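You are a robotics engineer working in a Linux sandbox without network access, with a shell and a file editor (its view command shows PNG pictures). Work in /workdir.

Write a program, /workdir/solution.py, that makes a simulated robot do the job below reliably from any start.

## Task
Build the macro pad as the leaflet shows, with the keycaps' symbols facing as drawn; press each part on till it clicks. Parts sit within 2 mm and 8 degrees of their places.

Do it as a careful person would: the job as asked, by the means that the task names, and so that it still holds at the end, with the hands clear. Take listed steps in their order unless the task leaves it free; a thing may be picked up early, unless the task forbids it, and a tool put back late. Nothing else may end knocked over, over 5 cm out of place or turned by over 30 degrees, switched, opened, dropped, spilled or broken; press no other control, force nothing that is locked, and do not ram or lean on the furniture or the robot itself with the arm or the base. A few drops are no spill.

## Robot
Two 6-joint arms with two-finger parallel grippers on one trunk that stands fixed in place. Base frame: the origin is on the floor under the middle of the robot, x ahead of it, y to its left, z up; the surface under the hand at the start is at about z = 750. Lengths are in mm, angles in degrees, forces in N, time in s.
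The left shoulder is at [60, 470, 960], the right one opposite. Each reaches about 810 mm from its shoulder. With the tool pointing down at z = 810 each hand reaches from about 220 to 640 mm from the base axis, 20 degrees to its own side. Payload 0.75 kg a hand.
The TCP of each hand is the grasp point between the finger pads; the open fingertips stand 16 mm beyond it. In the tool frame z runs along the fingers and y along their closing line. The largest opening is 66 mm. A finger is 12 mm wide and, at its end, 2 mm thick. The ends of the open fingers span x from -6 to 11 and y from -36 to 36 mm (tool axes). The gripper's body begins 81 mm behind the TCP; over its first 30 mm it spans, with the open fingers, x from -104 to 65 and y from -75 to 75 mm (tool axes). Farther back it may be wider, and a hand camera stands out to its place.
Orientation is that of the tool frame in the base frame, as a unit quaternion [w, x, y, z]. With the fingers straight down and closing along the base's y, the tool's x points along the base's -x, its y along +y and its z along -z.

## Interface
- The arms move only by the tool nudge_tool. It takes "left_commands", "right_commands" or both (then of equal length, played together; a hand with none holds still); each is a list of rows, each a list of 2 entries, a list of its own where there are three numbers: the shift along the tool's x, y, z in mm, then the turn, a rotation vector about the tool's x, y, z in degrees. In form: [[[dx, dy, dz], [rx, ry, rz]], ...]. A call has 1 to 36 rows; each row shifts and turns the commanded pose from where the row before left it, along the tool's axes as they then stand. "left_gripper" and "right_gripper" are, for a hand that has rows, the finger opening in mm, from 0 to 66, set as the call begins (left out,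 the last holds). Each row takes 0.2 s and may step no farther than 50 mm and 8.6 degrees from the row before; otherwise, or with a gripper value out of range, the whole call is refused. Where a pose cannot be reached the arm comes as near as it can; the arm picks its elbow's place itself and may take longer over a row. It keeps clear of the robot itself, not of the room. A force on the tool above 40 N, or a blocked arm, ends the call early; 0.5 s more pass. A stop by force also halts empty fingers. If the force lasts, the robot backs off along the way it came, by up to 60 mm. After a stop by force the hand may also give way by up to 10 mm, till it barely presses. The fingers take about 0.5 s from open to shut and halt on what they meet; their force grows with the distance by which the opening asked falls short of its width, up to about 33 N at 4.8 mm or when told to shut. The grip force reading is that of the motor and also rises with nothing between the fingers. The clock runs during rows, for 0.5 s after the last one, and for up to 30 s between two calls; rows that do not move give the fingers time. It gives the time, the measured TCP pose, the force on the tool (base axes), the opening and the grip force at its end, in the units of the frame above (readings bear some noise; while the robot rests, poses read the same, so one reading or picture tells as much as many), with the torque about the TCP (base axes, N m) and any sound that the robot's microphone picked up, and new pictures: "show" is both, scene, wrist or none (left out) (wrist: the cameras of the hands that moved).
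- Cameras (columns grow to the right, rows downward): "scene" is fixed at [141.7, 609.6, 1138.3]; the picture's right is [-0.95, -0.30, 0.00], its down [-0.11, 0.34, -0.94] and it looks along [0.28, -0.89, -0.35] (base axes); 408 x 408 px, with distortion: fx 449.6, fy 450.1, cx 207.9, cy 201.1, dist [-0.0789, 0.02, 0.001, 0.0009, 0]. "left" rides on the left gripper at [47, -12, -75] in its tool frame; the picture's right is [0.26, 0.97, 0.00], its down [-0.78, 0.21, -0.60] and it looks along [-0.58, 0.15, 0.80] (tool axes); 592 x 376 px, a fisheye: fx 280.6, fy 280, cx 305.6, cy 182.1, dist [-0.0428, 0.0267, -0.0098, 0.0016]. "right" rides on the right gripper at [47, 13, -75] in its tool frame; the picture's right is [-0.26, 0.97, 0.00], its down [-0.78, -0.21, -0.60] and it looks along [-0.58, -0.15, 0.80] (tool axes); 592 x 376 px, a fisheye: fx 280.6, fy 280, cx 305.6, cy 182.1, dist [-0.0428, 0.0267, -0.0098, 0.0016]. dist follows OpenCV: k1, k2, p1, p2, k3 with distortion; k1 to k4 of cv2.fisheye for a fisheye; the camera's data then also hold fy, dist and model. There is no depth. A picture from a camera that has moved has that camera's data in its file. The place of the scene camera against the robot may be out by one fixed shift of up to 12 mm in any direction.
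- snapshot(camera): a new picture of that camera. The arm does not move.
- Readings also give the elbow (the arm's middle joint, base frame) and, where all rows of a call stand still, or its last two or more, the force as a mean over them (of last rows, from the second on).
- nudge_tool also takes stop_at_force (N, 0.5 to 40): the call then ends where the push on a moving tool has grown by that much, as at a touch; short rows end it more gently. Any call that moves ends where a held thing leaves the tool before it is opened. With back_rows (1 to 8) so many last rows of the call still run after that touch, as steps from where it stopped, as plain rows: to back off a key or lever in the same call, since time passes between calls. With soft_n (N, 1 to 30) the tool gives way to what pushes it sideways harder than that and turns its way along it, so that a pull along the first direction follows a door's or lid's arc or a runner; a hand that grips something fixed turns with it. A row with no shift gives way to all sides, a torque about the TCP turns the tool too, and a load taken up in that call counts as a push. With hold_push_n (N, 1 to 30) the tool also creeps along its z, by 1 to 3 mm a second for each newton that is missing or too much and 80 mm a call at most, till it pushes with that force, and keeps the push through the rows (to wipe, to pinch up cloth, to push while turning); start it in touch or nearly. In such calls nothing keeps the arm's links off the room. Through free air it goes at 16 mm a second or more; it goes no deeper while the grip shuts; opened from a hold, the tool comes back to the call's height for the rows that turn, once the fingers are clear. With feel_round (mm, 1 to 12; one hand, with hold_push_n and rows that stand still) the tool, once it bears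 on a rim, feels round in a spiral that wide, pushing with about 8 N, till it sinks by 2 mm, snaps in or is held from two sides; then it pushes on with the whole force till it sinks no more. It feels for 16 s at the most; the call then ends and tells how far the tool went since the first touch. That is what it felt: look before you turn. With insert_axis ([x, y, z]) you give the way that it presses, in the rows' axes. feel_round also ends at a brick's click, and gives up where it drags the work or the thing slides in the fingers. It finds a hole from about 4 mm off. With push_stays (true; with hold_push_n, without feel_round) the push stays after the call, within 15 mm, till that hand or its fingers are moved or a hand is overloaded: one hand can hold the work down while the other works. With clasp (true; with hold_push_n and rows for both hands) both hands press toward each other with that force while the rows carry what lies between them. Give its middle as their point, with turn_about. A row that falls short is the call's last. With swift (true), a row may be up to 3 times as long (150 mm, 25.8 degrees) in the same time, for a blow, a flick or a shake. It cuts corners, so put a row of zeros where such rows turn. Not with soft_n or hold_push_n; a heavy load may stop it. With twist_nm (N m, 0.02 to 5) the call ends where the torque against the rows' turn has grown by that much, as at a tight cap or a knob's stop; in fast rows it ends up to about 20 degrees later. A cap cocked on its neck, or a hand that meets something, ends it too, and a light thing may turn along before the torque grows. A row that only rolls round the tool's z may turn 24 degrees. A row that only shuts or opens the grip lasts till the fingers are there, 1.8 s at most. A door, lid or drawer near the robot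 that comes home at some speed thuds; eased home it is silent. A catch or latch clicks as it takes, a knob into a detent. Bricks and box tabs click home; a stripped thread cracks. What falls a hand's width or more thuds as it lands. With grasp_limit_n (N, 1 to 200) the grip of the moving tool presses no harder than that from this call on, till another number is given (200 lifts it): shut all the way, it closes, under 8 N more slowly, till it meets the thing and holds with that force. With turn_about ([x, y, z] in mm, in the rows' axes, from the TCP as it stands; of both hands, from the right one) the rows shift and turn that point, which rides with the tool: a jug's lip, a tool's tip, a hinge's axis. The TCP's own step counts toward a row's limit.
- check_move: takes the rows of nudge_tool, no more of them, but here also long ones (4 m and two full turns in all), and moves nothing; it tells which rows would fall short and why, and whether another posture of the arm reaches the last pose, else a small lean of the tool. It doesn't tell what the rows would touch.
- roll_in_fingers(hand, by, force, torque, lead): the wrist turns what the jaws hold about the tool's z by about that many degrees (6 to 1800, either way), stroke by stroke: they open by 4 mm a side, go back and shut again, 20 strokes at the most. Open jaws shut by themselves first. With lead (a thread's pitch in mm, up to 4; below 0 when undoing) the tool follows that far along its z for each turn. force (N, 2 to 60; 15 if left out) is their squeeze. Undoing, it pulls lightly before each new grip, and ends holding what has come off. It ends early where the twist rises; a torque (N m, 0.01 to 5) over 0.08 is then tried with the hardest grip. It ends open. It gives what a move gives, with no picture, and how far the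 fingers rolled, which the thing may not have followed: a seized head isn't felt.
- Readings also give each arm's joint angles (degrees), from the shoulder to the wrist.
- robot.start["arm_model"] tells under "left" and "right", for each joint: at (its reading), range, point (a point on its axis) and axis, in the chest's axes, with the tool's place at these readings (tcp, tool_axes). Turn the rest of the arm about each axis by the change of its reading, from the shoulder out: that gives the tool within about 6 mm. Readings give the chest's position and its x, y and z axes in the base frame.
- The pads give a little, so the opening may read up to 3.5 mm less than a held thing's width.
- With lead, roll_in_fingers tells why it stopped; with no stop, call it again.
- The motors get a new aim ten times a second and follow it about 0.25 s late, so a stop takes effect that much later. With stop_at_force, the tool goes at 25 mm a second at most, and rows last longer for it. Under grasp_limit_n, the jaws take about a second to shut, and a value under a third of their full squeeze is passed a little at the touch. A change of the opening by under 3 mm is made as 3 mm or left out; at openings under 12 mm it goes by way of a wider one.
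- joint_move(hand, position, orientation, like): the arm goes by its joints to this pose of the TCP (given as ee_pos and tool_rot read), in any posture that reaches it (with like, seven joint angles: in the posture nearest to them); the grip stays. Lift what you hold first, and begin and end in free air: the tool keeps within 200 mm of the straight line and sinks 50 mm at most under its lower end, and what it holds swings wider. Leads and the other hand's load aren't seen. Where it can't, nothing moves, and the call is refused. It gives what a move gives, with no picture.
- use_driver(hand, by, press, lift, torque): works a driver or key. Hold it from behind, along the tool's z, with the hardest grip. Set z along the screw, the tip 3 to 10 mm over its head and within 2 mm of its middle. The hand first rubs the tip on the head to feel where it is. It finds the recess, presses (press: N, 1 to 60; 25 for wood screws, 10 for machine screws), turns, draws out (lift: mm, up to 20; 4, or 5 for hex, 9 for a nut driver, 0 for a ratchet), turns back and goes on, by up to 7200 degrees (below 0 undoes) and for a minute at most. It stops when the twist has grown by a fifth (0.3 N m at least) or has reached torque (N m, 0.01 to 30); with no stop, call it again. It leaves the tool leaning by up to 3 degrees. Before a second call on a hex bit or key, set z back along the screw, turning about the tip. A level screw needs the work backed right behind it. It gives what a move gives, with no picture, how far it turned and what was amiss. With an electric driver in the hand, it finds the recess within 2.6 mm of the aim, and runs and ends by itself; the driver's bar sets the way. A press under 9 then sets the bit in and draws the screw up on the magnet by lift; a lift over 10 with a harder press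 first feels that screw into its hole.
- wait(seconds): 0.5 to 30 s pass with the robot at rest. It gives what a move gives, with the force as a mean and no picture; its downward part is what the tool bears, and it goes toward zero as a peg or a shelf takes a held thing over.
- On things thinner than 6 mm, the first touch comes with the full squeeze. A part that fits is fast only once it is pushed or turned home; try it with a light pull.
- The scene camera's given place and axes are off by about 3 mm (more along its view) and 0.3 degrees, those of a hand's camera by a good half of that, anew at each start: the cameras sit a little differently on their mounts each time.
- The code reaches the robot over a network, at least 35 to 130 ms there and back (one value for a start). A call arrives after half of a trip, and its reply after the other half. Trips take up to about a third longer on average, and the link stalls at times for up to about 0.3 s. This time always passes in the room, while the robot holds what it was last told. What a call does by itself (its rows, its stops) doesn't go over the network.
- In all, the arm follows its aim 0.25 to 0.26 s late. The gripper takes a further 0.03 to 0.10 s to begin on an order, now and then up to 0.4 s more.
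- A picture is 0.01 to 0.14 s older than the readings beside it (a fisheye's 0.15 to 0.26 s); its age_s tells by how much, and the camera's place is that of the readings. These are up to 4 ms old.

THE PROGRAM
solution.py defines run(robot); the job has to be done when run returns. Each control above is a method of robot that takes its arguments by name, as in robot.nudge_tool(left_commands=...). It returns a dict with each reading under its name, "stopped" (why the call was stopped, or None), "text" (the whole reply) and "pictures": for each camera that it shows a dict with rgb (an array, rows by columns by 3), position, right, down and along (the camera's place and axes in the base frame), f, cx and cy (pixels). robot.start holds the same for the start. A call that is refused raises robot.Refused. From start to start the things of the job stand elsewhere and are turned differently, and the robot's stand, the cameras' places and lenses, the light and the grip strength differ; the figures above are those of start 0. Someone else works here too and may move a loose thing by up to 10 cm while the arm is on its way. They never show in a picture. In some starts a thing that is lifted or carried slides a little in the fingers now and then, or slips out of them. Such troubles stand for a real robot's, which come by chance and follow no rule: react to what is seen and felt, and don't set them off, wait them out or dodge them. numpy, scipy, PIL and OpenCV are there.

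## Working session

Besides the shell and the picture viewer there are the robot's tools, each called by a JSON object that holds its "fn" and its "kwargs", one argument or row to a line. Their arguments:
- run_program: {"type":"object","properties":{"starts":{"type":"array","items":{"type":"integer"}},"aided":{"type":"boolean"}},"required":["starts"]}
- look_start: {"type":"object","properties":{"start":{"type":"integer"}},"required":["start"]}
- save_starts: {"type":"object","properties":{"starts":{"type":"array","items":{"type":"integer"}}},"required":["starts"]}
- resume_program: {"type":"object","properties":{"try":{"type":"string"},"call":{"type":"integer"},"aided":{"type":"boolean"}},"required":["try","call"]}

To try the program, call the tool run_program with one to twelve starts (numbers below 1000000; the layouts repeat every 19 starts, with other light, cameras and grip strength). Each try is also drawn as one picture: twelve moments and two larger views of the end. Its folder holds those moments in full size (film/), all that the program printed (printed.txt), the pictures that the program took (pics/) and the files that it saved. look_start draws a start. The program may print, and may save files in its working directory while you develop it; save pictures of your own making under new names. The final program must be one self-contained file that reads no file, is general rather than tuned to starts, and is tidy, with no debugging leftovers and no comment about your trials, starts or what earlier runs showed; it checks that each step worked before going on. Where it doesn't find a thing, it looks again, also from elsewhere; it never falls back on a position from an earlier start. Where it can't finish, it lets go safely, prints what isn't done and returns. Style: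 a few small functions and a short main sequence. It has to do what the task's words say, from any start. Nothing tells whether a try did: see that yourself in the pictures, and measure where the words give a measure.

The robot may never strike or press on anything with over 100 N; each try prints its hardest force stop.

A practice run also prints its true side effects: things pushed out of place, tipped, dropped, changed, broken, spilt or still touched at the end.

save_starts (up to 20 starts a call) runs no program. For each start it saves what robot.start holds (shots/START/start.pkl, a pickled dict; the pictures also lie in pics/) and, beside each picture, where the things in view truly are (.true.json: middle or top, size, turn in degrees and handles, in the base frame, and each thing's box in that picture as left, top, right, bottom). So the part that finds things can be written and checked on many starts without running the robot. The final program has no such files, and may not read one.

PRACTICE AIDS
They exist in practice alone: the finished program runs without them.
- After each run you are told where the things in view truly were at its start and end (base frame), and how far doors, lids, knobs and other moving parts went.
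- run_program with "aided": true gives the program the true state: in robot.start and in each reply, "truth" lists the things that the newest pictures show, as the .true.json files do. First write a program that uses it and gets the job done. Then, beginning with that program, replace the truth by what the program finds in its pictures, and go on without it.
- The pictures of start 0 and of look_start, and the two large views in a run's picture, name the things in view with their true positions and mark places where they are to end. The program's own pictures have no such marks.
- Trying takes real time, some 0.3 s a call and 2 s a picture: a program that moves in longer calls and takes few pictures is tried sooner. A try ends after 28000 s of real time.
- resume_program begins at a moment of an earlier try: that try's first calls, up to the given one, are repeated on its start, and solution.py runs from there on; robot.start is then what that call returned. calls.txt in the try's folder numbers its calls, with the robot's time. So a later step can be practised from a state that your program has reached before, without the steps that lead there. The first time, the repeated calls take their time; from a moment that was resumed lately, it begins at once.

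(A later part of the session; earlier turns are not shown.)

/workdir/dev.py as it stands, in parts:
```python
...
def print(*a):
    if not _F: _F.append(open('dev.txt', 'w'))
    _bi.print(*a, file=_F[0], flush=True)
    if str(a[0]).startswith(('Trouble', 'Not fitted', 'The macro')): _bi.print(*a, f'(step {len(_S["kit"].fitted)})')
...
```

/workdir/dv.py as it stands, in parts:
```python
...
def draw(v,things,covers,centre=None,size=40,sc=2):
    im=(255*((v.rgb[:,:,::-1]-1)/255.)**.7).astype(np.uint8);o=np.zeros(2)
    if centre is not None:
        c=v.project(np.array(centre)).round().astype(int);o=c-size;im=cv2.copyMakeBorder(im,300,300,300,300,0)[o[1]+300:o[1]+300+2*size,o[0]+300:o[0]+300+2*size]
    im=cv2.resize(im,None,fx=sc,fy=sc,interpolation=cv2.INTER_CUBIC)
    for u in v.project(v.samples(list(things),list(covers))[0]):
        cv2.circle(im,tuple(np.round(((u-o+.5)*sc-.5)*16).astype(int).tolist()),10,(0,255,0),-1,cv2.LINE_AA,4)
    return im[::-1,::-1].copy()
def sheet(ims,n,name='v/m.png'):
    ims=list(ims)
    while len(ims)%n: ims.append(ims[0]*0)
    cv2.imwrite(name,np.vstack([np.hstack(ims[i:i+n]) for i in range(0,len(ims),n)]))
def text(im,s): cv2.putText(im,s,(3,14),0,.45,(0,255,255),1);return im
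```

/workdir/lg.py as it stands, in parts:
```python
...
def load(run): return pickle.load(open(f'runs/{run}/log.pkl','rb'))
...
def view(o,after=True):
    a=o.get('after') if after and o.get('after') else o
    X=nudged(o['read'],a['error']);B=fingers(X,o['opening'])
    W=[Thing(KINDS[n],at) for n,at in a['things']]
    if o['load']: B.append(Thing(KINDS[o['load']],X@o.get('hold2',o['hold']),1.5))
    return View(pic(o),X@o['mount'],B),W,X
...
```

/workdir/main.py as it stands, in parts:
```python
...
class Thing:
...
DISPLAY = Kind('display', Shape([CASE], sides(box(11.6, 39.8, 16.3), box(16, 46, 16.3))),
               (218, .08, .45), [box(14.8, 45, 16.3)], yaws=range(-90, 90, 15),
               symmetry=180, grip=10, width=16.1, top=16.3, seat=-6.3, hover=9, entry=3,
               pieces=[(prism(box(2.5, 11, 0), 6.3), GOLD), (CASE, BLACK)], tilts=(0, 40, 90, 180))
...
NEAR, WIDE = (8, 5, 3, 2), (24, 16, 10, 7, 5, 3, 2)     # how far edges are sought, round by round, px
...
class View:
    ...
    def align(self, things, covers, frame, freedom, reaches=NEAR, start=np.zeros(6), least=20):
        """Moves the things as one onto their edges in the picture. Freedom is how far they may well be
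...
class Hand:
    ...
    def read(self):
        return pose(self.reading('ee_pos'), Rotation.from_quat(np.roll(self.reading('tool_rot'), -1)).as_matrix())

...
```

```bash
cd /workdir; cat ctx.sh; grep -n "===== 16" runs/041_start101/dev.txt | head; awk '/===== 16/{f=1} f' runs/041_start101/dev.txt | cut -c1-220 | head -150
```

```text
# ctx.sh run start pattern before after
grep -B$4 -A$5 "$3" runs/$1_start$2/dev.txt | sed 's/ key switch \[.*//; s/ [a-z]* keycap \[[0-9]*\.0,.*//; s/; the commanded pose.*//; s/array//g; s/  */ /g' | cut -c1-${6:-170}
321:===== 16 display [ 297.3 -116.1  768.7] tilt 0 yaw -1 c773 FIT right tilt 30 stretch 342 roll -81 at [ 297. -122.  782.] open 27 cost 35 crowd 0
===== 16 display [ 297.3 -116.1  768.7] tilt 0 yaw -1 c773 FIT right tilt 30 stretch 342 roll -81 at [ 297. -122.  782.] open 27 cost 35 crowd 0
  look#116 c775 t=933 [0.6, 0.64] err [ 3.3  3.3  2.9  0.6  0.1 -2.1] display [ 299.2 -115.9  757.4] -2.2 tip [-2.   3.9 72.6]
  look#117 c777 t=937 [0.75, 0.66] err [ 4.1  2.5  3.   0.2  0.5 -2.2] display [ 299.2 -115.8  757.4] -1.9 tip [ 3.6  3.1 29.2]
     settle 17 [0.16 0.12 0.69] lag [0.8 2.1 0.5]
  look#118 c795 t=952 [0.84, 0.86] err [ 3.8  2.7  3.1 -0.1  0.  -2.4] display [ 299.3 -115.8  757.4] -2.2 tip [-0.3  1.1  9.5]
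  GRIP right 16.2 14.1 moved [0.5 1.9 1.1] tip [ 0.09  3.13 10.59] 
  look#119 c799 t=959 [0.72, 0.87] err [ 3.4  0.5  2.7  0.6 -0.2 -2.1] pad [ 394.8 -138.5  775.2] -0.3 tip 
     hold 0.75 [ 0.3 -0.5 56.5  0.7 -2.7 -1.5] tip [0.  1.4 9.3] open 16.2 tool [ 0.1 -0.2 -2.3] 
  look#120 c801 t=962 [0.77, 0.88] err [ 3.9  0.6  2.5  0.6 -0.1 -2.1] pad [ 394.8 -138.5  775.2] -0.3 tip 
     hold 0.79 [-3.3 -2.5 24.9 -0.4  1.2  0.5] tip [0.3 1.4 9. ] open 16.2 tool [-1.2  1.2 -0.4] 
     settle 7 [-0.31 -0.23 -0.48] lag [-1.5 -0.9 -2.7]
  look#121 c809 t=970 [0.81, 0.86] err [ 3.9  0.1  2.5  0.7 -0.1 -2.2] pad [ 394.8 -138.5  775.2] -0.2 tip 
     hold 0.85 [-1.1 -1.1  9.5  0.4  2.3  0.1] tip [0.5 1.5 8.8] open 16.2 tool [-0.9  0.7 -0.6] 
  SQUEEZE 16.0 29.0
   TEXT the right tool went since the first touch: [0.3, -2.6, -0.1]
  PUSH c811 display feel [-0.3 -1.2  4.5  1.7  1.4  0.7] [5.5, 6.1, 6.8] 16.0 dt 17.8 clicked False
  RELAX [ 0.   0.   0.   0.   0.  -0.1] [-0.6, -1.5, 7.6] None
  look#122 c813 t=990 [0.82, 0.87] err [ 3.7 -0.1  2.5  0.7 -0.1 -2.1] pad [ 394.8 -138.5  775.2] -0.2 tip 
     hold 0.84 [-0.7 -1.3  4.6  1.7  2.3  0.7] tip [0.6 1.5 8.7] open 16.0 tool [ 0.5 -0.2 -0. ] 
  ENGAGED False [0.82, 0.87, 0.84] [-0.7 -1.3  4.6  1.7  2.3  0.7] tip [0.6 1.5 8.7]
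Trouble: the display did not click
RECOVER 1 c813
  SQUEEZE 16.2 15.3
  look#123 c818 t=997 [0.77, 0.87] err [ 3.5  0.3  2.4  0.7 -0.2 -2. ] pad [ 394.8 -138.5  775.2] -0.2 tip 
     hold 0.85 [-3.9 -3.9 41.4 -1.2  2.1  0.5] tip [0.5 1.4 9. ] open 16.2 tool [-1.9  0.2  0.2] 
  look#124 c820 t=1001 [0.79, 0.85] err [ 3.5  0.2  2.6  0.7 -0.1 -2. ] pad [ 394.8 -138.5  775.2] -0.2 tip 
     hold 0.86 [-1.6 -3.3 19.8 -0.7  1.9  0.6] tip [0.6 1.4 8.9] open 16.2 tool [-1.6 -0.8  0.1] 
     settle 7 [-0.28 -0.14 -0.53] lag [4.4 2.4 6.9]
  look#125 c828 t=1008 [0.83, 0.87] err [ 3.6  0.1  2.4  0.6 -0.1 -2. ] pad [ 394.8 -138.5  775.2] -0.2 tip 
     hold 0.84 [-0.5 -0.9  9.4 -0.5  2.5  0.7] tip [0.6 1.5 8.7] open 16.2 tool [-1.8 -0.4  0.2] 
  SQUEEZE 16.0 29.0
   TEXT the right tool went since the first touch: [0.8, -0.4, -0.2]
  PUSH c830 display feel [2.8 0.4 4.4 0.7 1.5 1.7] [9.3, 7.8, 6.7] 16.0 dt 17.8 clicked False
  RELAX [-0.1 -0.1  0.   0.   0.  -0.2] [-0.2, -0.4, 8.0] None
  look#126 c832 t=1029 [0.85, 0.86] err [ 3.5 -0.4  2.7  0.8 -0.2 -2.1] pad [ 394.8 -138.5  775.2] -0.2 tip 
     hold 0.89 [ 2.6 -0.1  4.9  0.8  1.8  1.4] tip [0.6 1.5 8.6] open 16.0 tool [-0.4 -1.4  0.9] 
  ENGAGED False [0.85, 0.86, 0.89] [ 2.6 -0.1  4.9  0.8  1.8  1.4] tip [0.6 1.5 8.6]
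Trouble: the display did not click
RECOVER 2 c832
  SQUEEZE 16.2 14.9
  look#127 c837 t=1035 [0.74, 0.84] err [ 3.3  0.4  2.5  0.7 -0.2 -1.9] pad [ 394.8 -138.5  775.2] -0.2 tip 
     hold 0.87 [-3.7 -3.6 38.6 -1.9  2.   0.3] tip [0.5 1.4 9. ] open 16.2 tool [-2.5 -0.2  0.3] 
  look#128 c839 t=1038 [0.79, 0.86] err [ 3.7  0.5  2.4  0.7 -0.1 -1.9] pad [ 394.9 -138.5  775.2] -0.2 tip 
     hold 0.85 [-2.5 -1.5 19.  -0.4  2.2  0.7] tip [0.6 1.4 8.9] open 16.2 tool [-1.3 -0.4  0.2] 
     settle 6 [ 0.44 -0.21 -0.24] lag [5.2 3.1 7.2]
  look#129 c846 t=1045 [0.83, 0.88] err [ 3.7  0.1  2.6  0.7 -0.2 -2. ] pad [ 394.9 -138.5  775.2] -0.2 tip 
     hold 0.81 [-1.2 -0.9  9.6 -0.3  2.9  0.4] tip [0.6 1.4 8.8] open 16.2 tool [-1.5  0.  -0. ] 
  SQUEEZE 16.0 29.9
   TEXT the right tool went since the first touch: [1.0, -0.2, -0.1]
  PUSH c848 display feel [ 1.4  0.9  4.4  0.9  2.4 -0.2] [2.2, 0.2, 12.3] 16.0 dt 17.9 clicked False
  RELAX [-0.1  0.   0.1 -0.   0.  -0.2] [-2.0, -2.1, 9.5] None
  look#130 c850 t=1066 [0.83, 0.87] err [ 3.6  0.   2.6  0.7 -0.1 -2. ] pad [ 394.9 -138.5  775.2] -0.2 tip 
     hold 0.83 [ 1.1  0.8  4.8  1.1  2.6 -0.5] tip [0.7 1.5 8.6] open 16.0 tool [-0.3 -0.4 -0.9] 
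  ENGAGED False [0.83, 0.87, 0.83] [ 1.1  0.8  4.8  1.1  2.6 -0.5] tip [0.7 1.5 8.6]
Trouble: the display did not click
RECOVER 3 c850
  SQUEEZE 16.2 15.3
SET DOWN c853
   put right tilt 30 stretch 342 roll -81 at [ 297. -123.  781.] display [ 297.  -118.   768.9] tilt 3 yaw 0
  orient#131 c855 [0.77] err [ 3.2  3.1  1.3  0.7 -0.3 -2.1] roll -90 97.1
     hold 0.81 [-141.4   -4.9    1.2   -0.1    2.8    0.1] tip [0.6 1.4 8.7] open 16.2 tool [-0.9 -0.3 -0.1] 
     settle 5 [0.78 1.5  0.06] lag [4.1 5.  5.3]
  orient#133 c867 [0.76] err [ 3.6  3.4  1.4  0.5 -0.2 -1.9] roll -91 99.0
  INSPECT#133 c867 t=1089 [0.76] [ 297. -118.  769.] score 0.49 display [ 300.  -119.6  770.3] tilt 9 yaw 180 | 
Trouble: the display was not found
RECOVER 4 c867
  sight#135 c871 right [] board True seen 0 missing before 3 [ 2.6  1.3  1.6  0.9 -0.2 -2.2]
  sight#136 c873 right [0.9] board True seen 0 missing before 3 [-3.3  2.5 -0.9  0.8 -0.4 -2.2]
  sight#137 c875 right [0.88] board True seen 0 missing before 3 [ 0.2 -0.5 -0.8  1.3 -0.3 -0.1]
  sight#138 c878 left [] board True seen 1 missing before 3 [-5.9 -1.9 -2.7 -0.7 -3.  -0.3]
  sight#139 c880 left [0.9] board True seen 2 missing before 2 [ 1.4 -3.1  0.5  0.9 -3.  -2.3]
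  sight#140 c882 left [0.77] board True seen 3 missing before 1 [ 1.  -3.1  0.5  1.3 -3.1 -1.9]
HUNT display
  orient#141 c885 [0.8] err [ 2.6  1.7  0.9  0.5 -0.3 -0.8] roll -93 101.1
  INSPECT#141 c885 t=1134 [0.8] [ 296. -117.  768.] score 0.44 display [ 299.2 -120.9  767.6] tilt 39 yaw -178 | 
  orient#142 c887 [0.86] err [ 2.5  1.4  2.3  0.6 -0.2 -0.7] roll -99 100.4
  INSPECT#142 c887 t=1139 [0.86] [ 464. -119.  766.] score 0.15 display [ 459.  -133.6  768.3] tilt 0 yaw -179 | 
  orient#143 c889 [0.92] err [ 1.   1.7  1.8  0.5 -0.5 -0.9] roll -81 84.3
  INSPECT#143 c889 t=1142 [0.92] [ 433. -220.  768.] score 0.28 display [ 434.4 -215.8  764.9] tilt 88 yaw -90 | 
  orient#144 c891 [0.72] err [ 1.2  5.3  1.6  2.7 -0.2 -2.4] roll -66 68.3
  INSPECT#144 c891 t=1146 [0.72] [ 450. -353.  766.] score -0.03 display [ 461.  -371.1  764.9] tilt 91 yaw -12 | 
  orient#145 c893 [0.88] err [ 1.3  1.5  1.5  0.7 -0.4 -1.1] roll -79 82.6
  INSPECT#145 c893 t=1149 [0.88] [ 400. -219.  766.] score 0.2 display [ 386.5 -216.5  764.9] tilt 88 yaw -87 | 
SURVEY [('pad', 394, -138, 1), ('board', 376, -134, -1), ('large k', 314, 70, -1), ('small k', 313, 14, 0)] floor 757.0 [array([ 1.3,  1.5,  1.5,  0.7, -0.4, -1.1]), array([ 0.2, -2.1,  0.3,  1. , -3. , -2.1])] MISSING [
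Trouble: the display was not found
RECOVER 5 c893
  sight#147 c897 right [] board True seen 0 missing before 3 [ 2.1  0.3  1.5  0.7 -0.  -1.3]
  sight#148 c899 right [0.94] board True seen 0 missing before 3 [-1.7  1.5 -0.9  0.6 -0.2 -1.5]
  sight#149 c901 right [0.86] board True seen 0 missing before 3 [-0.6 -0.3 -0.7  1.  -0.3 -0.3]
  sight#150 c904 left [] board True seen 1 missing before 3 [-6.  -1.8 -2.8 -0.6 -3.1 -0.4]
  sight#151 c906 left [0.88] board True seen 2 missing before 2 [ 2.  -2.4  0.1  0.6 -2.9 -2.3]
  sight#152 c908 left [0.77] board True seen 3 missing before 1 [ 0.6 -3.2 -0.3  1.1 -3.  -1.8]
HUNT display
  orient#153 c911 [0.79] err [ 2.5  1.4  0.9  0.5 -0.3 -1. ] roll -93 101.2
  INSPECT#153 c911 t=1196 [0.79] [ 296. -118.  768.] score 0.52 display [ 298.9 -120.8  767. ] tilt 39 yaw 179 | 
  orient#154 c913 [0.88] err [ 2.3  1.1  2.2  0.6 -0.1 -0.7] roll -99 100.4
  INSPECT#154 c913 t=1200 [0.88] [ 464. -118.  766.] score 0.14 display [ 458.7 -132.   768.2] tilt 1 yaw 1 | 
  orient#155 c915 [0.9] err [ 0.8  1.1  1.9  0.6 -0.5 -1. ] roll -82 84.6
  INSPECT#155 c915 t=1203 [0.9] [ 433. -220.  766.] score 0.23 display [ 433.  -216.2  764.8] tilt 88 yaw -89 | 
  orient#156 c917 [0.65] err [ 0.8  5.5  1.9  2.5 -0.4 -2.1] roll -66 68.5
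  INSPECT#156 c917 t=1207 [0.65] [ 444. -351.  768.] score -0.02 display [ 428.7 -361.1  764.8] tilt 92 yaw -74 | 
  orient#157 c919 [0.9] err [ 1.   1.5  1.5  0.3 -0.3 -1. ] roll -76 81.8
  INSPECT#157 c919 t=1210 [0.9] [ 368. -220.  766.] score 0.22 display [ 381.2 -218.7  782.6] tilt 90 yaw -97 | 
SURVEY [('pad', 394, -138, 1), ('board', 376, -135, -1), ('large k', 314, 70, -1), ('small k', 314, 14, 0)] floor 756.9 [array([ 1. ,  1.5,  1.5,  0.3, -0.3, -1. ]), array([ 0.5, -1.6,  0.1,  0.6, -2.9, -2. ])] MISSING [
Trouble: the display was not found
RECOVER 6 c919
  sight#159 c923 right [] board True seen 0 missing before 3 [ 1.4 -0.7  1.1  0.8 -0.1 -1.3]
  sight#160 c925 right [0.86] board True seen 0 missing before 3 [-2.   1.7 -1.   0.6 -0.4 -1.5]
  sight#161 c927 right [0.91] board True seen 0 missing before 3 [ 1.2  0.9  0.   0.8 -0.1  0.1]
  sight#162 c930 left [] board True seen 1 missing before 3 [-4.5 -2.  -2.7 -0.8 -3.  -0.8]
  sight#163 c932 left [0.89] board True seen 2 missing before 2 [ 1.9 -3.1  0.1  0.9 -3.1 -2.5]
  sight#164 c934 left [0.76] board True seen 3 missing before 1 [ 1.1 -3.7  0.3  1.3 -3.1 -1.9]
HUNT display
  orient#165 c937 [0.79] err [ 2.4  1.6  0.9  0.4 -0.2 -1. ] roll -92 101.0
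  INSPECT#165 c937 t=1255 [0.79] [ 296. -118.  768.] score 0.49 display [ 299.  -120.9  767.3] tilt 39 yaw 180 | 
  orient#166 c939 [0.88] err [ 2.3  1.1  2.3  0.6 -0.2 -0.9] roll -100 100.8
  INSPECT#166 c939 t=1260 [0.88] [ 463. -116.  768.] score 0.17 display [ 458.8 -129.7  768.2] tilt 0 yaw 1 | 
  orient#167 c941 [0.85] err [ 0.6  1.   1.3  0.8 -0.4 -1.2] roll -81 84.4
  INSPECT#167 c941 t=1263 [0.85] [ 428. -220.  766.] score 0.26 display [ 432.5 -216.3  764.8] tilt 88 yaw -86 | 
  orient#168 c943 [0.6] err [ 1.5  5.8  2.2  2.2  0.2 -2.1] roll -65 67.9
  INSPECT#168 c943 t=1267 [0.6] [ 447. -353.  766.] score -0.05 display [ 458.8 -371.3  764.8] tilt 90 yaw 21 | 
  orient#169 c945 [0.0] err [ 1.5  5.8  2.2  2.2  0.2 -2.1] roll -63 66.6
  INSPECT#169 c945 t=1270 [0.0] [ 425. -352.  768.] score -0.08 display [ 438.3 -360.9  764.8] tilt 90 yaw -107 | 
SURVEY [('pad', 394, -138, 1), ('board', 376, -135, -1), ('large k', 314, 70, -1), ('small k', 314, 14, 0)] floor 756.9 [array([ 1.5,  5.8,  2.2,  2.2,  0.2, -2.1]), array([ 0.4, -2.1,  0.1,  0.9, -3.1, -2.1])] MISSING [
Trouble: the display was not found
RECOVER 7 c945
  sight#171 c949 right [] board True seen 0 missing before 3 [-0.6  9.3  1.2  0.9 -0.  -2.3]
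  sight#172 c951 right [0.92] board True seen 0 missing before 3 [-3.8  1.7 -1.5  1.1 -0.4 -2.5]
  sight#173 c953 right [0.88] board True seen 0 missing before 3 [ 0.1 -0.6 -1.   1.4 -0.3 -0.4]
  sight#174 c956 left [] board True seen 1 missing before 3 [-5.  -1.4 -2.3 -0.8 -3.  -0.6]
  sight#175 c958 left [0.85] board True seen 2 missing before 2 [ 1.5 -2.8  0.6  0.7 -3.  -2.3]
  sight#176 c960 left [0.75] board True seen 3 missing before 1 [ 1.  -3.3  0.5  1.3 -3.  -1.7]
HUNT display
  orient#177 c963 [0.79] err [ 2.6  1.9  1.   0.6 -0.3 -0.8] roll -94 101.8
  INSPECT#177 c963 t=1315 [0.79] [ 296. -118.  768.] score 0.48 display [ 299.1 -120.4  767.1] tilt 39 yaw 178 | 
  orient#178 c965 [0.87] err [ 1.2  1.6  1.5  0.6 -0.4 -0.9] roll -82 85.2
  INSPECT#178 c965 t=1320 [0.87] [ 433. -220.  768.] score 0.3 display [ 424.5 -216.1  765. ] tilt 89 yaw -110 | 
  orient#179 c967 [0.61] err [ 1.3  5.4  1.4  2.9 -0.4 -2.2] roll -67 69.4
  INSPECT#179 c967 t=1324 [0.61] [ 448. -353.  767.] score -0.02 display [ 458.6 -371.6  765. ] tilt 88 yaw -2 | 
  orient#180 c969 [0.88] err [ 0.8  2.1  1.7  0.3 -0.5 -1.1] roll -77 83.0
  INSPECT#180 c969 t=1328 [0.88] [ 371. -218.  767.] score 0.23 display [ 383.6 -218.2  782.8] tilt 90 yaw -121 | 
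SURVEY [('pad', 394, -138, 1), ('board', 376, -134, -1), ('large k', 314, 70, -1), ('small k', 313, 14, 0)] floor 757.1 [array([ 0.8,  2.1,  1.7,  0.3, -0.5, -1.1]), array([ 0.2, -1.9,  0.4,  0.7, -3. , -2. ])] MISSING [
Trouble: the display was not found
RECOVER 8 c969
  sight#182 c973 right [] board True seen 0 missing before 3 [ 1.7 -0.6  1.1  0.9 -0.2 -1.2]
  sight#183 c975 right [0.91] board True seen 0 missing before 3 [-1.8  1.5 -0.6  0.7 -0.4 -1.4]
  sight#184 c977 right [0.89] board True seen 0 missing before 3 [ 1.2  1.  -0.3  0.8 -0.1  0. ]
  sight#185 c980 left [] board True seen 1 missing before 3 [-4.6 -2.2 -2.6 -0.6 -3.  -0.9]
  sight#186 c982 left [0.88] board True seen 2 missing before 2 [ 2.1 -3.2  0.6  1.  -3.1 -2.5]
  sight#187 c984 left [0.76] board True seen 3 missing before 1 [ 1.1 -3.6  0.4  1.3 -3.1 -2. ]
```

```bash
cd /workdir; cat lg.py; python lg.py 041_start101 full 117 122 126 133 141 135
```

```text
from dv import *
import sys
def load(run): return pickle.load(open(f'runs/{run}/log.pkl','rb'))
def pic(o): p=dict(o['pic']);p['rgb']=cv2.imdecode(p['rgb'],1) if p['rgb'].ndim<3 else p['rgb'];return p
def view(o,after=True):
    a=o.get('after') if after and o.get('after') else o
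    X=nudged(o['read'],a['error']);B=fingers(X,o['opening'])
    W=[Thing(KINDS[n],at) for n,at in a['things']]
    if o['load']: B.append(Thing(KINDS[o['load']],X@o.get('hold2',o['hold']),1.5))
    return View(pic(o),X@o['mount'],B),W,X
def raw(v,centre,size,sc): return draw(v,[],[],centre,size,sc)
if __name__=='__main__':
    L=load(sys.argv[1]);mode=sys.argv[2];ims=[]
    for i in map(int,sys.argv[3:]):
        v,W,X=view(L[i]);held=v.blockers[4:]
        if mode=='full': ims.append(text(draw(v,W+held,v.blockers[:4],sc=1.2),str(i)))
        elif mode=='raw': ims.append(text(draw(v,[],[],sc=1.2),str(i)))
        elif mode=='tip': ims.append(text(draw(v,W+held,v.blockers[:4],apply(X,[3,0,16]),55,3),str(i)))
        elif mode=='tipraw': ims.append(text(draw(v,[],[],apply(X,[3,0,16]),55,3),str(i)))
    sheet(ims,min(len(ims),2 if mode in('full','raw') else 4))
```

View /workdir/v/m.png

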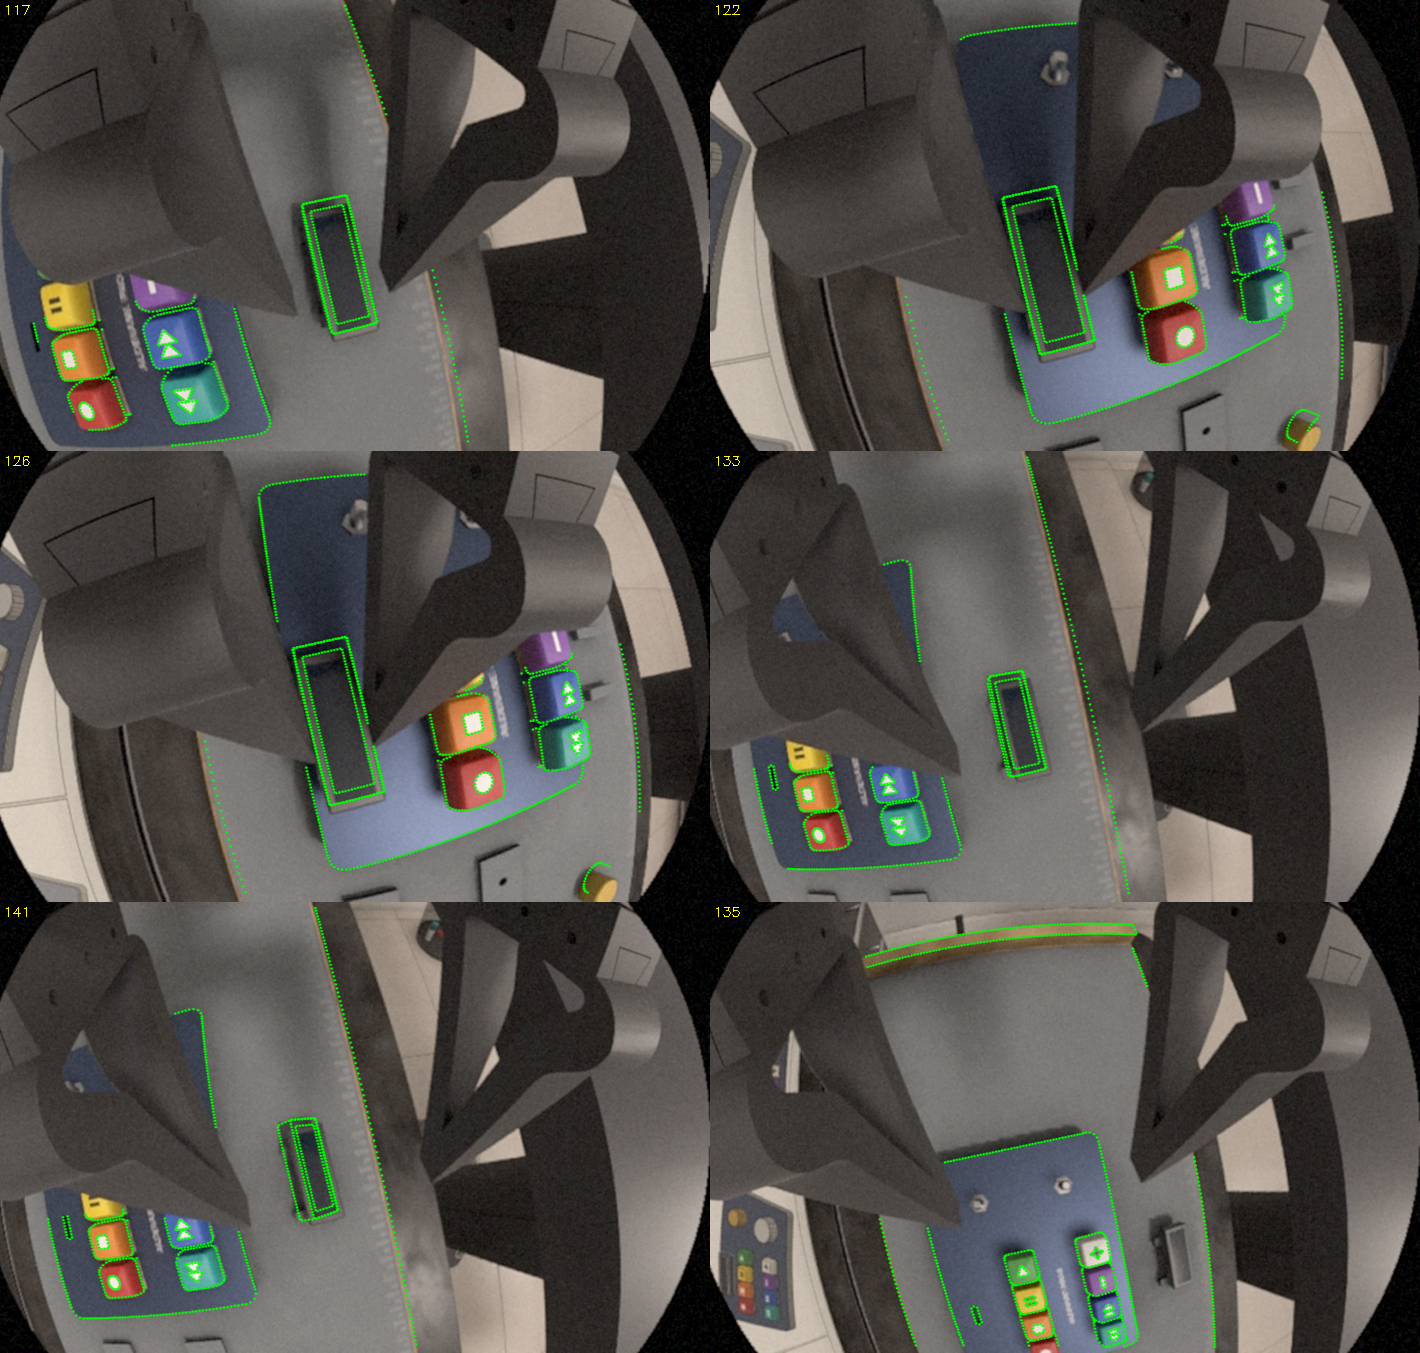

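```bash
cd /workdir; cat dv.py; cat > t74.py <<'E'
from lg import *
L=load('041_start101');ims=[]
for i in (116,117,118,122,133,135):
    v,W,X=view(L[i]);held=v.blockers[4:]
    D=[t for t in W+held if t.kind is DISPLAY]
    c=D[0].middle if D else np.array([297,-120,768.])
    ims.append(text(draw(v,[],[],c,80,2.2),str(i)))
    ims.append(text(draw(v,D,v.blockers[:4],c,80,2.2),str(i)))
sheet(ims,4)
E
python t74.py
```

```text
from main import *
import pickle,time,glob
np.set_printoptions(suppress=True, precision=2, linewidth=200)
cv2.setNumThreads(1)
KINDS={k.name:k for k in [BOARD,PAD,SWITCH,DISPLAY]+KEYCAPS+KNOBS}
def fingers(X,op): return [Thing(k,X@pose([0,w*op/2,0]),.5) for w,k in FINGERS]
def world(d):
    W=[Thing(BOARD,pose([375,-90,758])),Thing(PAD,pose([395,-90,775.8]))]+[Thing(SWITCH,pose([435-60*(i//4),125.3-35*(i%4),759])) for i in range(8)]
    for k,v in dict(orange=[447,-203],white=[387,-203],blue=[327,-203],teal=[447,-252],purple=[387,-252],yellow=[327,-252],red=[387,-301],green=[447,-301]).items(): W.append(Thing(KINDS[k+' keycap'],pose(v+[758])))
    W+=[Thing(KNOBS[0],pose([310.2,59.7,758])),Thing(KNOBS[1],pose([310.2,114.8,758])),Thing(DISPLAY,pose([297,-70,758]))]
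    carry(W,pose(d));return W
def draw(v,things,covers,centre=None,size=40,sc=2):
    im=(255*((v.rgb[:,:,::-1]-1)/255.)**.7).astype(np.uint8);o=np.zeros(2)
    if centre is not None:
        c=v.project(np.array(centre)).round().astype(int);o=c-size;im=cv2.copyMakeBorder(im,300,300,300,300,0)[o[1]+300:o[1]+300+2*size,o[0]+300:o[0]+300+2*size]
    im=cv2.resize(im,None,fx=sc,fy=sc,interpolation=cv2.INTER_CUBIC)
    for u in v.project(v.samples(list(things),list(covers))[0]):
        cv2.circle(im,tuple(np.round(((u-o+.5)*sc-.5)*16).astype(int).tolist()),10,(0,255,0),-1,cv2.LINE_AA,4)
    return im[::-1,::-1].copy()
def sheet(ims,n,name='v/m.png'):
    ims=list(ims)
    while len(ims)%n: ims.append(ims[0]*0)
    cv2.imwrite(name,np.vstack([np.hstack(ims[i:i+n]) for i in range(0,len(ims),n)]))
def text(im,s): cv2.putText(im,s,(3,14),0,.45,(0,255,255),1);return im
```

View /workdir/v/m.png

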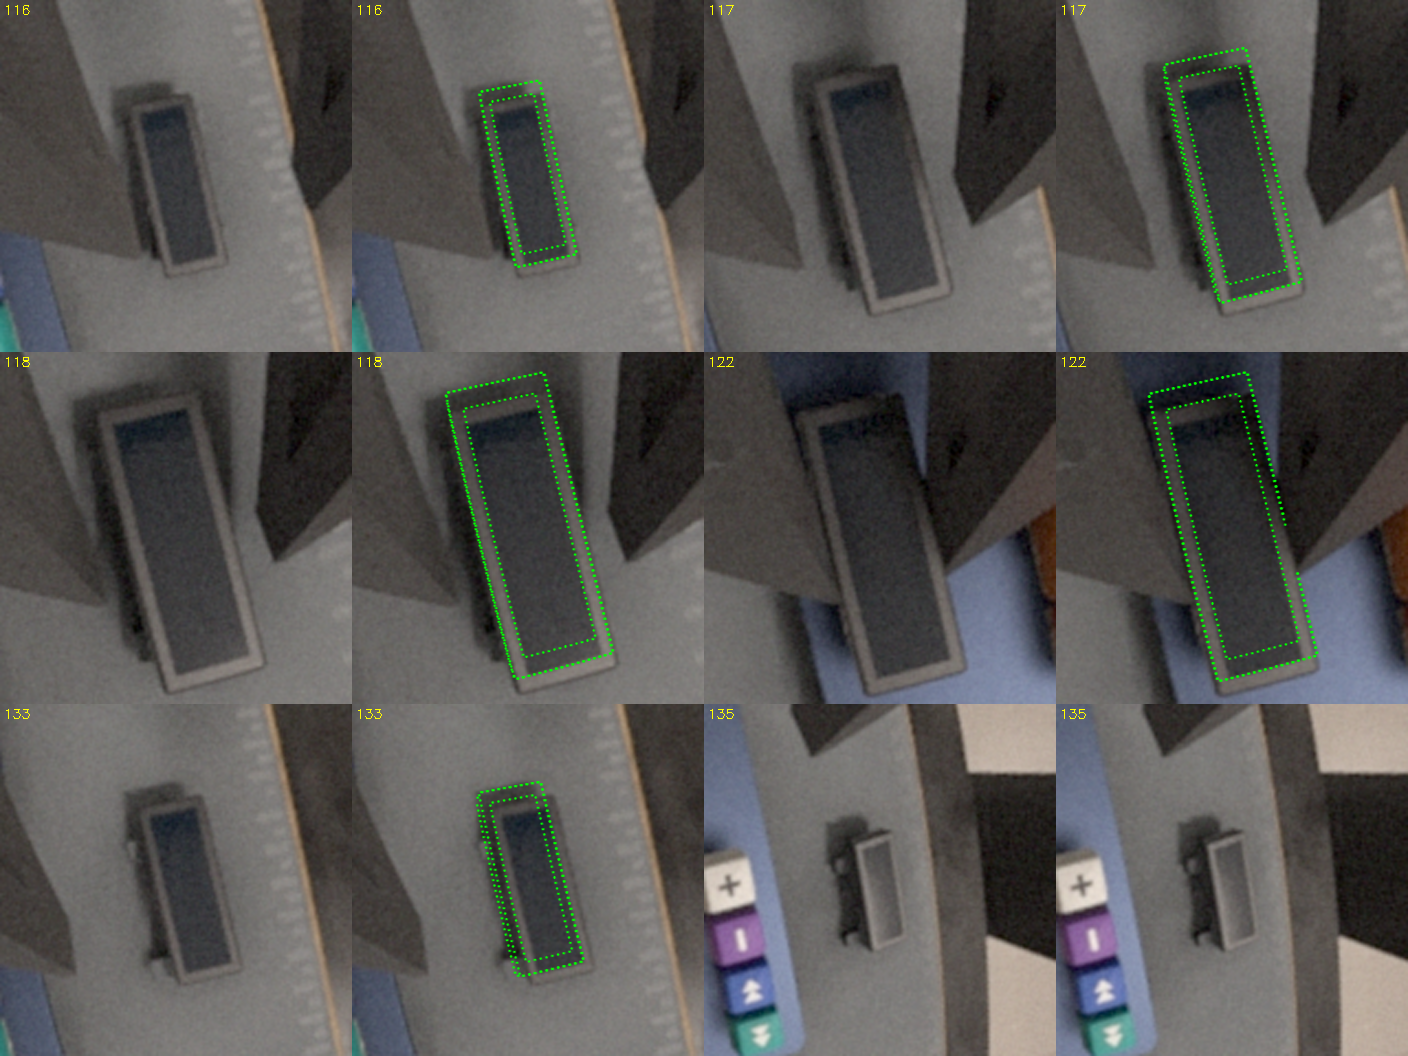

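```bash
cd /workdir; cat > t75.py <<'E'
from lg import *
import re
for run in sorted(glob.glob('runs/039*')+glob.glob('runs/04[01]*')):
    run=run[5:];L=load(run);txt=open(f'runs/{run}/dev.txt').read()
    idx=[int(m) for m in re.findall(r'look#(\d+) [^\n]* display ',txt)]
    out=[]
    for i in idx[:3]:
        v,W,X=view(L[i]);D=[t for t in W if t.kind is DISPLAY][0]
        covers=v.blockers+[t for t in W if t is not D]
        r=[v.align([D],covers,D.at,(3,3,.01,.01,.01,6),NEAR,np.array([0,y,0,0,0,0.])) for y in (0,3,-3)]
        out.append(' '.join(f'{m:.2f}@{(inv(D.at)@M@D.at)[1,3]:+.1f}' for m,M in r))
    H=[i for i,o in enumerate(L) if o['load']=='display'][:3]
    for i in H[1:3]:
        v,W,X=view(L[i]);D=Thing(DISPLAY,v.blockers[4].at)
        r=[v.align([D],v.fingers,D.at,(.4,1.5,.4,1,1.5,2),NEAR,np.array([0,y,0,0,0,0.])) for y in (0,3,-3)]
        out.append('H '+' '.join(f'{m:.2f}@{(inv(D.at)@M@D.at)[1,3]:+.1f}' for m,M in r))
    print(run,' | '.join(out))
E
python t75.py
```

```text
039_start57 0.58@+0.0 0.49@+3.2 0.56@-3.6 | 0.70@-0.0 0.58@+3.0 0.63@-3.3 | 0.71@+0.0 0.62@+3.1 0.61@-3.0 | H 0.84@+0.0 0.68@+2.8 0.68@-2.9 | H 0.93@-0.0 0.74@+2.9 0.80@-2.9
039_start58 0.74@-0.0 0.75@+0.1 0.70@-3.3 | 0.63@-0.0 0.61@+3.0 0.57@-3.1 | 0.75@-0.0 0.66@+3.0 0.69@-2.9 | H 0.81@-0.0 0.69@+2.9 0.71@-2.9 | H 0.87@+0.0 0.76@+3.0 0.83@-2.8
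039_start59 0.71@+0.0 0.67@+0.0 0.64@-3.6 | 0.70@-0.0 0.58@+3.1 0.63@-3.3 | 0.83@-0.0 0.66@+3.2 0.63@-2.3 | H 0.80@+0.0 0.69@+2.9 0.68@-2.9 | H 0.94@+0.0 0.76@+3.0 0.80@-2.8
039_start60 0.70@-0.0 0.71@-0.0 0.62@-3.4 | 0.69@-0.0 0.56@+1.2 0.63@-3.3 | 0.59@+0.0 0.46@+3.5 0.62@-3.0 | H 0.82@+0.0 0.73@+2.9 0.67@-2.9 | H 0.91@-0.0 0.74@+2.9 0.79@-2.9
039_start63 0.71@+0.0 0.70@+0.0 0.63@-3.3 | 0.73@+0.0 0.71@+0.3 0.68@-3.2 | 0.79@+0.0 0.66@+3.2 0.61@-2.6 | H 0.83@+0.1 0.67@+2.9 0.69@-2.9 | H 0.94@-0.0 0.80@+3.0 0.82@-2.9
039_start70 0.78@-0.0 0.78@+0.0 0.69@-3.2 | 0.78@-0.0 0.61@+3.1 0.76@-3.0 | 0.80@-0.0 0.68@+3.1 0.68@-2.9 | H 0.88@-0.0 0.74@+2.9 0.82@-3.0 | H 0.85@-0.0 0.74@+2.9 0.77@-2.9
039_start73 0.62@+0.0 0.62@+0.0 0.58@-3.0 | 0.46@-0.2 0.47@+2.8 0.40@-3.0 | 0.69@-0.0 0.64@+3.0 0.61@-3.0 | H 0.75@+0.0 0.68@+2.8 0.60@-2.8 | H 0.69@+0.0 0.64@+2.8 0.59@-3.0
039_start75 0.68@+0.0 0.67@+0.0 0.62@-3.4 | 0.70@+0.0 0.54@+2.6 0.63@-3.2 | 0.67@+0.0 0.60@+3.8 0.59@-1.5 | H 0.78@+0.6 0.83@+1.8 0.72@-2.4 | H 0.78@+0.7 0.79@+0.7 0.72@-2.4
040_start77 0.75@-0.0 0.73@+2.4 0.76@+0.0 | 0.56@-0.0 0.62@+2.2 0.57@-0.0 | 0.75@-0.0 0.62@+2.4 0.61@-3.1 | H 0.88@-0.1 0.75@+2.3 0.72@-3.0 | H 0.89@-0.1 0.77@+2.8 0.79@-3.1
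040_start79 0.74@+0.0 0.73@+0.0 0.62@-3.4 | 0.73@+0.0 0.63@+3.3 0.65@-3.2 | 0.71@+0.0 0.63@+3.5 0.69@-2.2 | H 0.81@+0.1 0.66@+3.0 0.65@-2.9 | H 0.81@+0.1 0.66@+3.0 0.70@-2.9
040_start80 0.67@-0.0 0.69@-0.0 0.61@-3.3 | 0.67@-0.0 0.55@+2.9 0.63@-3.1 | 0.77@-0.0 0.65@+3.1 0.66@-2.6 | H 0.88@+0.1 0.66@+3.0 0.70@-2.8 | H 0.85@+0.1 0.65@+3.0 0.70@-2.7
040_start83 0.69@+0.0 0.70@+0.0 0.68@-3.0 | 0.58@-0.0 0.60@+0.0 0.58@-2.6 | 0.81@-0.0 0.81@+1.3 0.75@-2.9 | H 0.77@-0.1 0.77@+1.9 0.72@-2.7 | H 0.81@-0.2 0.82@+1.9 0.74@-3.1
040_start85 0.60@-0.0 0.69@+3.3 0.60@-0.0 | 0.62@-0.0 0.65@+2.4 0.63@-0.0 | 0.79@+0.0 0.78@+3.1 0.72@-1.7 | H 0.83@-0.1 0.73@+2.8 0.71@-2.9 | H 0.89@-0.0 0.76@+3.0 0.82@-2.8
040_start86 0.71@-0.0 0.71@-0.0 0.68@-3.2 | 0.80@-0.0 0.66@+2.9 0.73@-3.1 | 0.88@-0.0 0.75@+3.0 0.77@-2.8 | H 0.86@+0.4 0.78@+3.6 0.70@-2.6 | H 0.86@+0.4 0.79@+3.6 0.67@-2.6
040_start88 0.46@+0.3 0.45@+0.3 0.44@-2.5 | 0.32@+0.6 0.33@+0.9 0.36@-2.5 | 0.54@+0.3 0.60@+1.5 0.51@-2.7 | H 0.66@-0.0 0.64@+1.5 0.57@-1.6 | H 0.71@+0.3 0.64@+3.1 0.58@-2.3
040_start89 0.72@-0.0 0.71@+0.0 0.62@-3.2 | 0.71@-0.0 0.66@+3.0 0.67@-3.1 | 0.88@-0.0 0.76@+3.0 0.80@-2.7 | H 0.82@-0.0 0.78@+2.3 0.68@-2.9 | H 0.81@-0.0 0.71@+2.3 0.72@-2.9
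040_start91 
040_start92 0.48@+0.1 0.48@+0.1 0.47@+0.1 | 0.56@+0.0 0.50@+2.9 0.53@-3.1 | 0.53@-0.0 0.56@+3.0 0.47@-2.6 | H 0.69@+0.0 0.63@+2.8 0.64@-2.8 | H 0.75@+0.1 0.73@+2.9 0.70@-2.8
040_start93 0.77@+0.0 0.74@+0.0 0.68@-3.2 | 0.70@+0.0 0.60@+2.9 0.62@-3.1 | 0.83@+0.0 0.76@+2.6 0.87@-3.1 | H 0.88@+0.1 0.73@+2.9 0.72@-2.9 | H 0.90@-0.0 0.75@+2.7 0.79@-2.9
040_start94 0.74@-0.0 0.61@+2.5 0.64@-3.3 | 0.70@-0.0 0.62@+3.0 0.66@-2.4 | 0.77@+0.0 0.73@+3.2 0.72@-2.1 | H 0.93@+0.0 0.78@+3.0 0.83@-2.9 | H 0.90@+0.0 0.76@+3.0 0.80@-2.9
041_start100 0.71@+0.0 0.73@-0.0 0.60@-3.4 | 0.72@-0.0 0.57@+2.0 0.67@-3.2 | 0.81@+0.0 0.68@+3.2 0.71@-2.9 | H 0.80@+0.0 0.64@+2.9 0.64@-2.9 | H 0.80@+0.0 0.64@+3.0 0.68@-2.9
041_start101 0.64@+0.0 0.72@+3.4 0.64@-0.0 | 0.65@-0.0 0.72@+3.1 0.65@-0.0 | 0.86@-0.0 0.85@+3.1 0.79@-3.0 | H 0.84@-0.0 0.89@+2.8 0.78@-2.6 | H 0.85@+0.0 0.90@+2.9 0.76@-1.6
041_start102 0.47@-1.1 0.53@+1.9 0.47@-1.1 | 0.50@-0.3 0.54@+2.7 0.44@-0.8 | 0.66@-0.0 0.73@+3.0 0.56@-2.0 | H 0.72@+0.2 0.66@+2.9 0.65@-2.7 | H 0.73@+0.1 0.71@+2.9 0.71@-2.8
041_start103 0.71@-0.0 0.63@+2.6 0.62@-3.3 | 0.66@-0.0 0.59@+3.0 0.59@-3.1 | 0.85@-0.0 0.74@+3.1 0.73@-3.0 | H 0.85@+0.0 0.71@+2.9 0.71@-2.8 | H 0.90@-0.0 0.73@+3.0 0.79@-2.8
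041_start104 0.73@+0.0 0.74@+0.0 0.63@-3.3 | 0.61@+0.0 0.61@+2.9 0.61@-2.7 | 0.86@+0.0 0.77@+3.2 0.85@-2.3 | H 0.80@-0.0 0.68@+2.8 0.64@-3.0 | H 0.81@-0.0 0.67@+2.9 0.68@-3.0
041_start105 0.67@-0.0 0.69@-0.0 0.61@-2.9 | 0.54@-0.3 0.56@+2.6 0.51@-3.1 | 0.76@-0.0 0.71@+2.8 0.67@-2.5 | H 0.72@+0.0 0.66@+2.9 0.70@-2.8 | H 0.78@+0.0 0.73@+2.9 0.73@-2.9
041_start106 0.58@-0.0 0.70@+3.3 0.57@-0.0 | 0.70@+1.1 0.69@+1.1 0.71@-2.1 | 0.68@+0.0 0.68@+2.8 0.70@-2.0 | H 0.96@-0.0 0.82@+2.9 0.86@-3.0 | H 0.93@-0.0 0.80@+2.9 0.85@-3.0
041_start95 0.80@+0.0 0.81@+0.0 0.74@-3.4 | 0.78@+0.0 0.74@+0.0 0.70@-3.1 | 0.87@+0.0 0.71@+3.2 0.72@-2.9 | H 0.87@+0.1 0.71@+3.0 0.71@-2.8 | H 0.88@+0.0 0.71@+3.0 0.74@-2.8
041_start96 0.71@+0.0 0.77@+3.2 0.72@+0.0 | 0.70@-0.0 0.74@+3.1 0.72@+0.0 | 0.82@+0.0 0.87@+2.8 0.73@-2.9 | H 0.85@-0.0 0.90@+2.8 0.77@-2.3 | H 0.83@-0.0 0.91@+2.8 0.82@-2.3
041_start97 0.78@-0.0 0.79@-0.0 0.67@-3.4 | 0.74@+0.0 0.64@+3.1 0.74@-3.2 | 0.85@+0.0 0.72@+3.1 0.69@-2.3 | H 0.92@+0.0 0.76@+2.9 0.75@-2.9 | H 0.94@+0.0 0.76@+3.0 0.81@-2.9
041_start98 0.70@+0.0 0.77@+3.2 0.70@+0.0 | 0.84@+0.0 0.74@+3.0 0.73@-3.1 | 0.82@+0.0 0.69@+3.1 0.77@-2.7 | H 0.79@-0.0 0.67@+2.9 0.67@-2.9 | H 0.78@+0.0 0.62@+3.0 0.70@-2.9
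041_start99 0.71@-0.0 0.71@+0.0 0.63@-3.3 | 0.72@-0.0 0.63@+3.0 0.66@-3.1 | 0.86@-0.0 0.71@+3.2 0.73@-2.8 | H 0.87@+0.1 0.73@+3.0 0.73@-2.8 | H 0.89@-0.0 0.74@+2.9 0.81@-2.9
```

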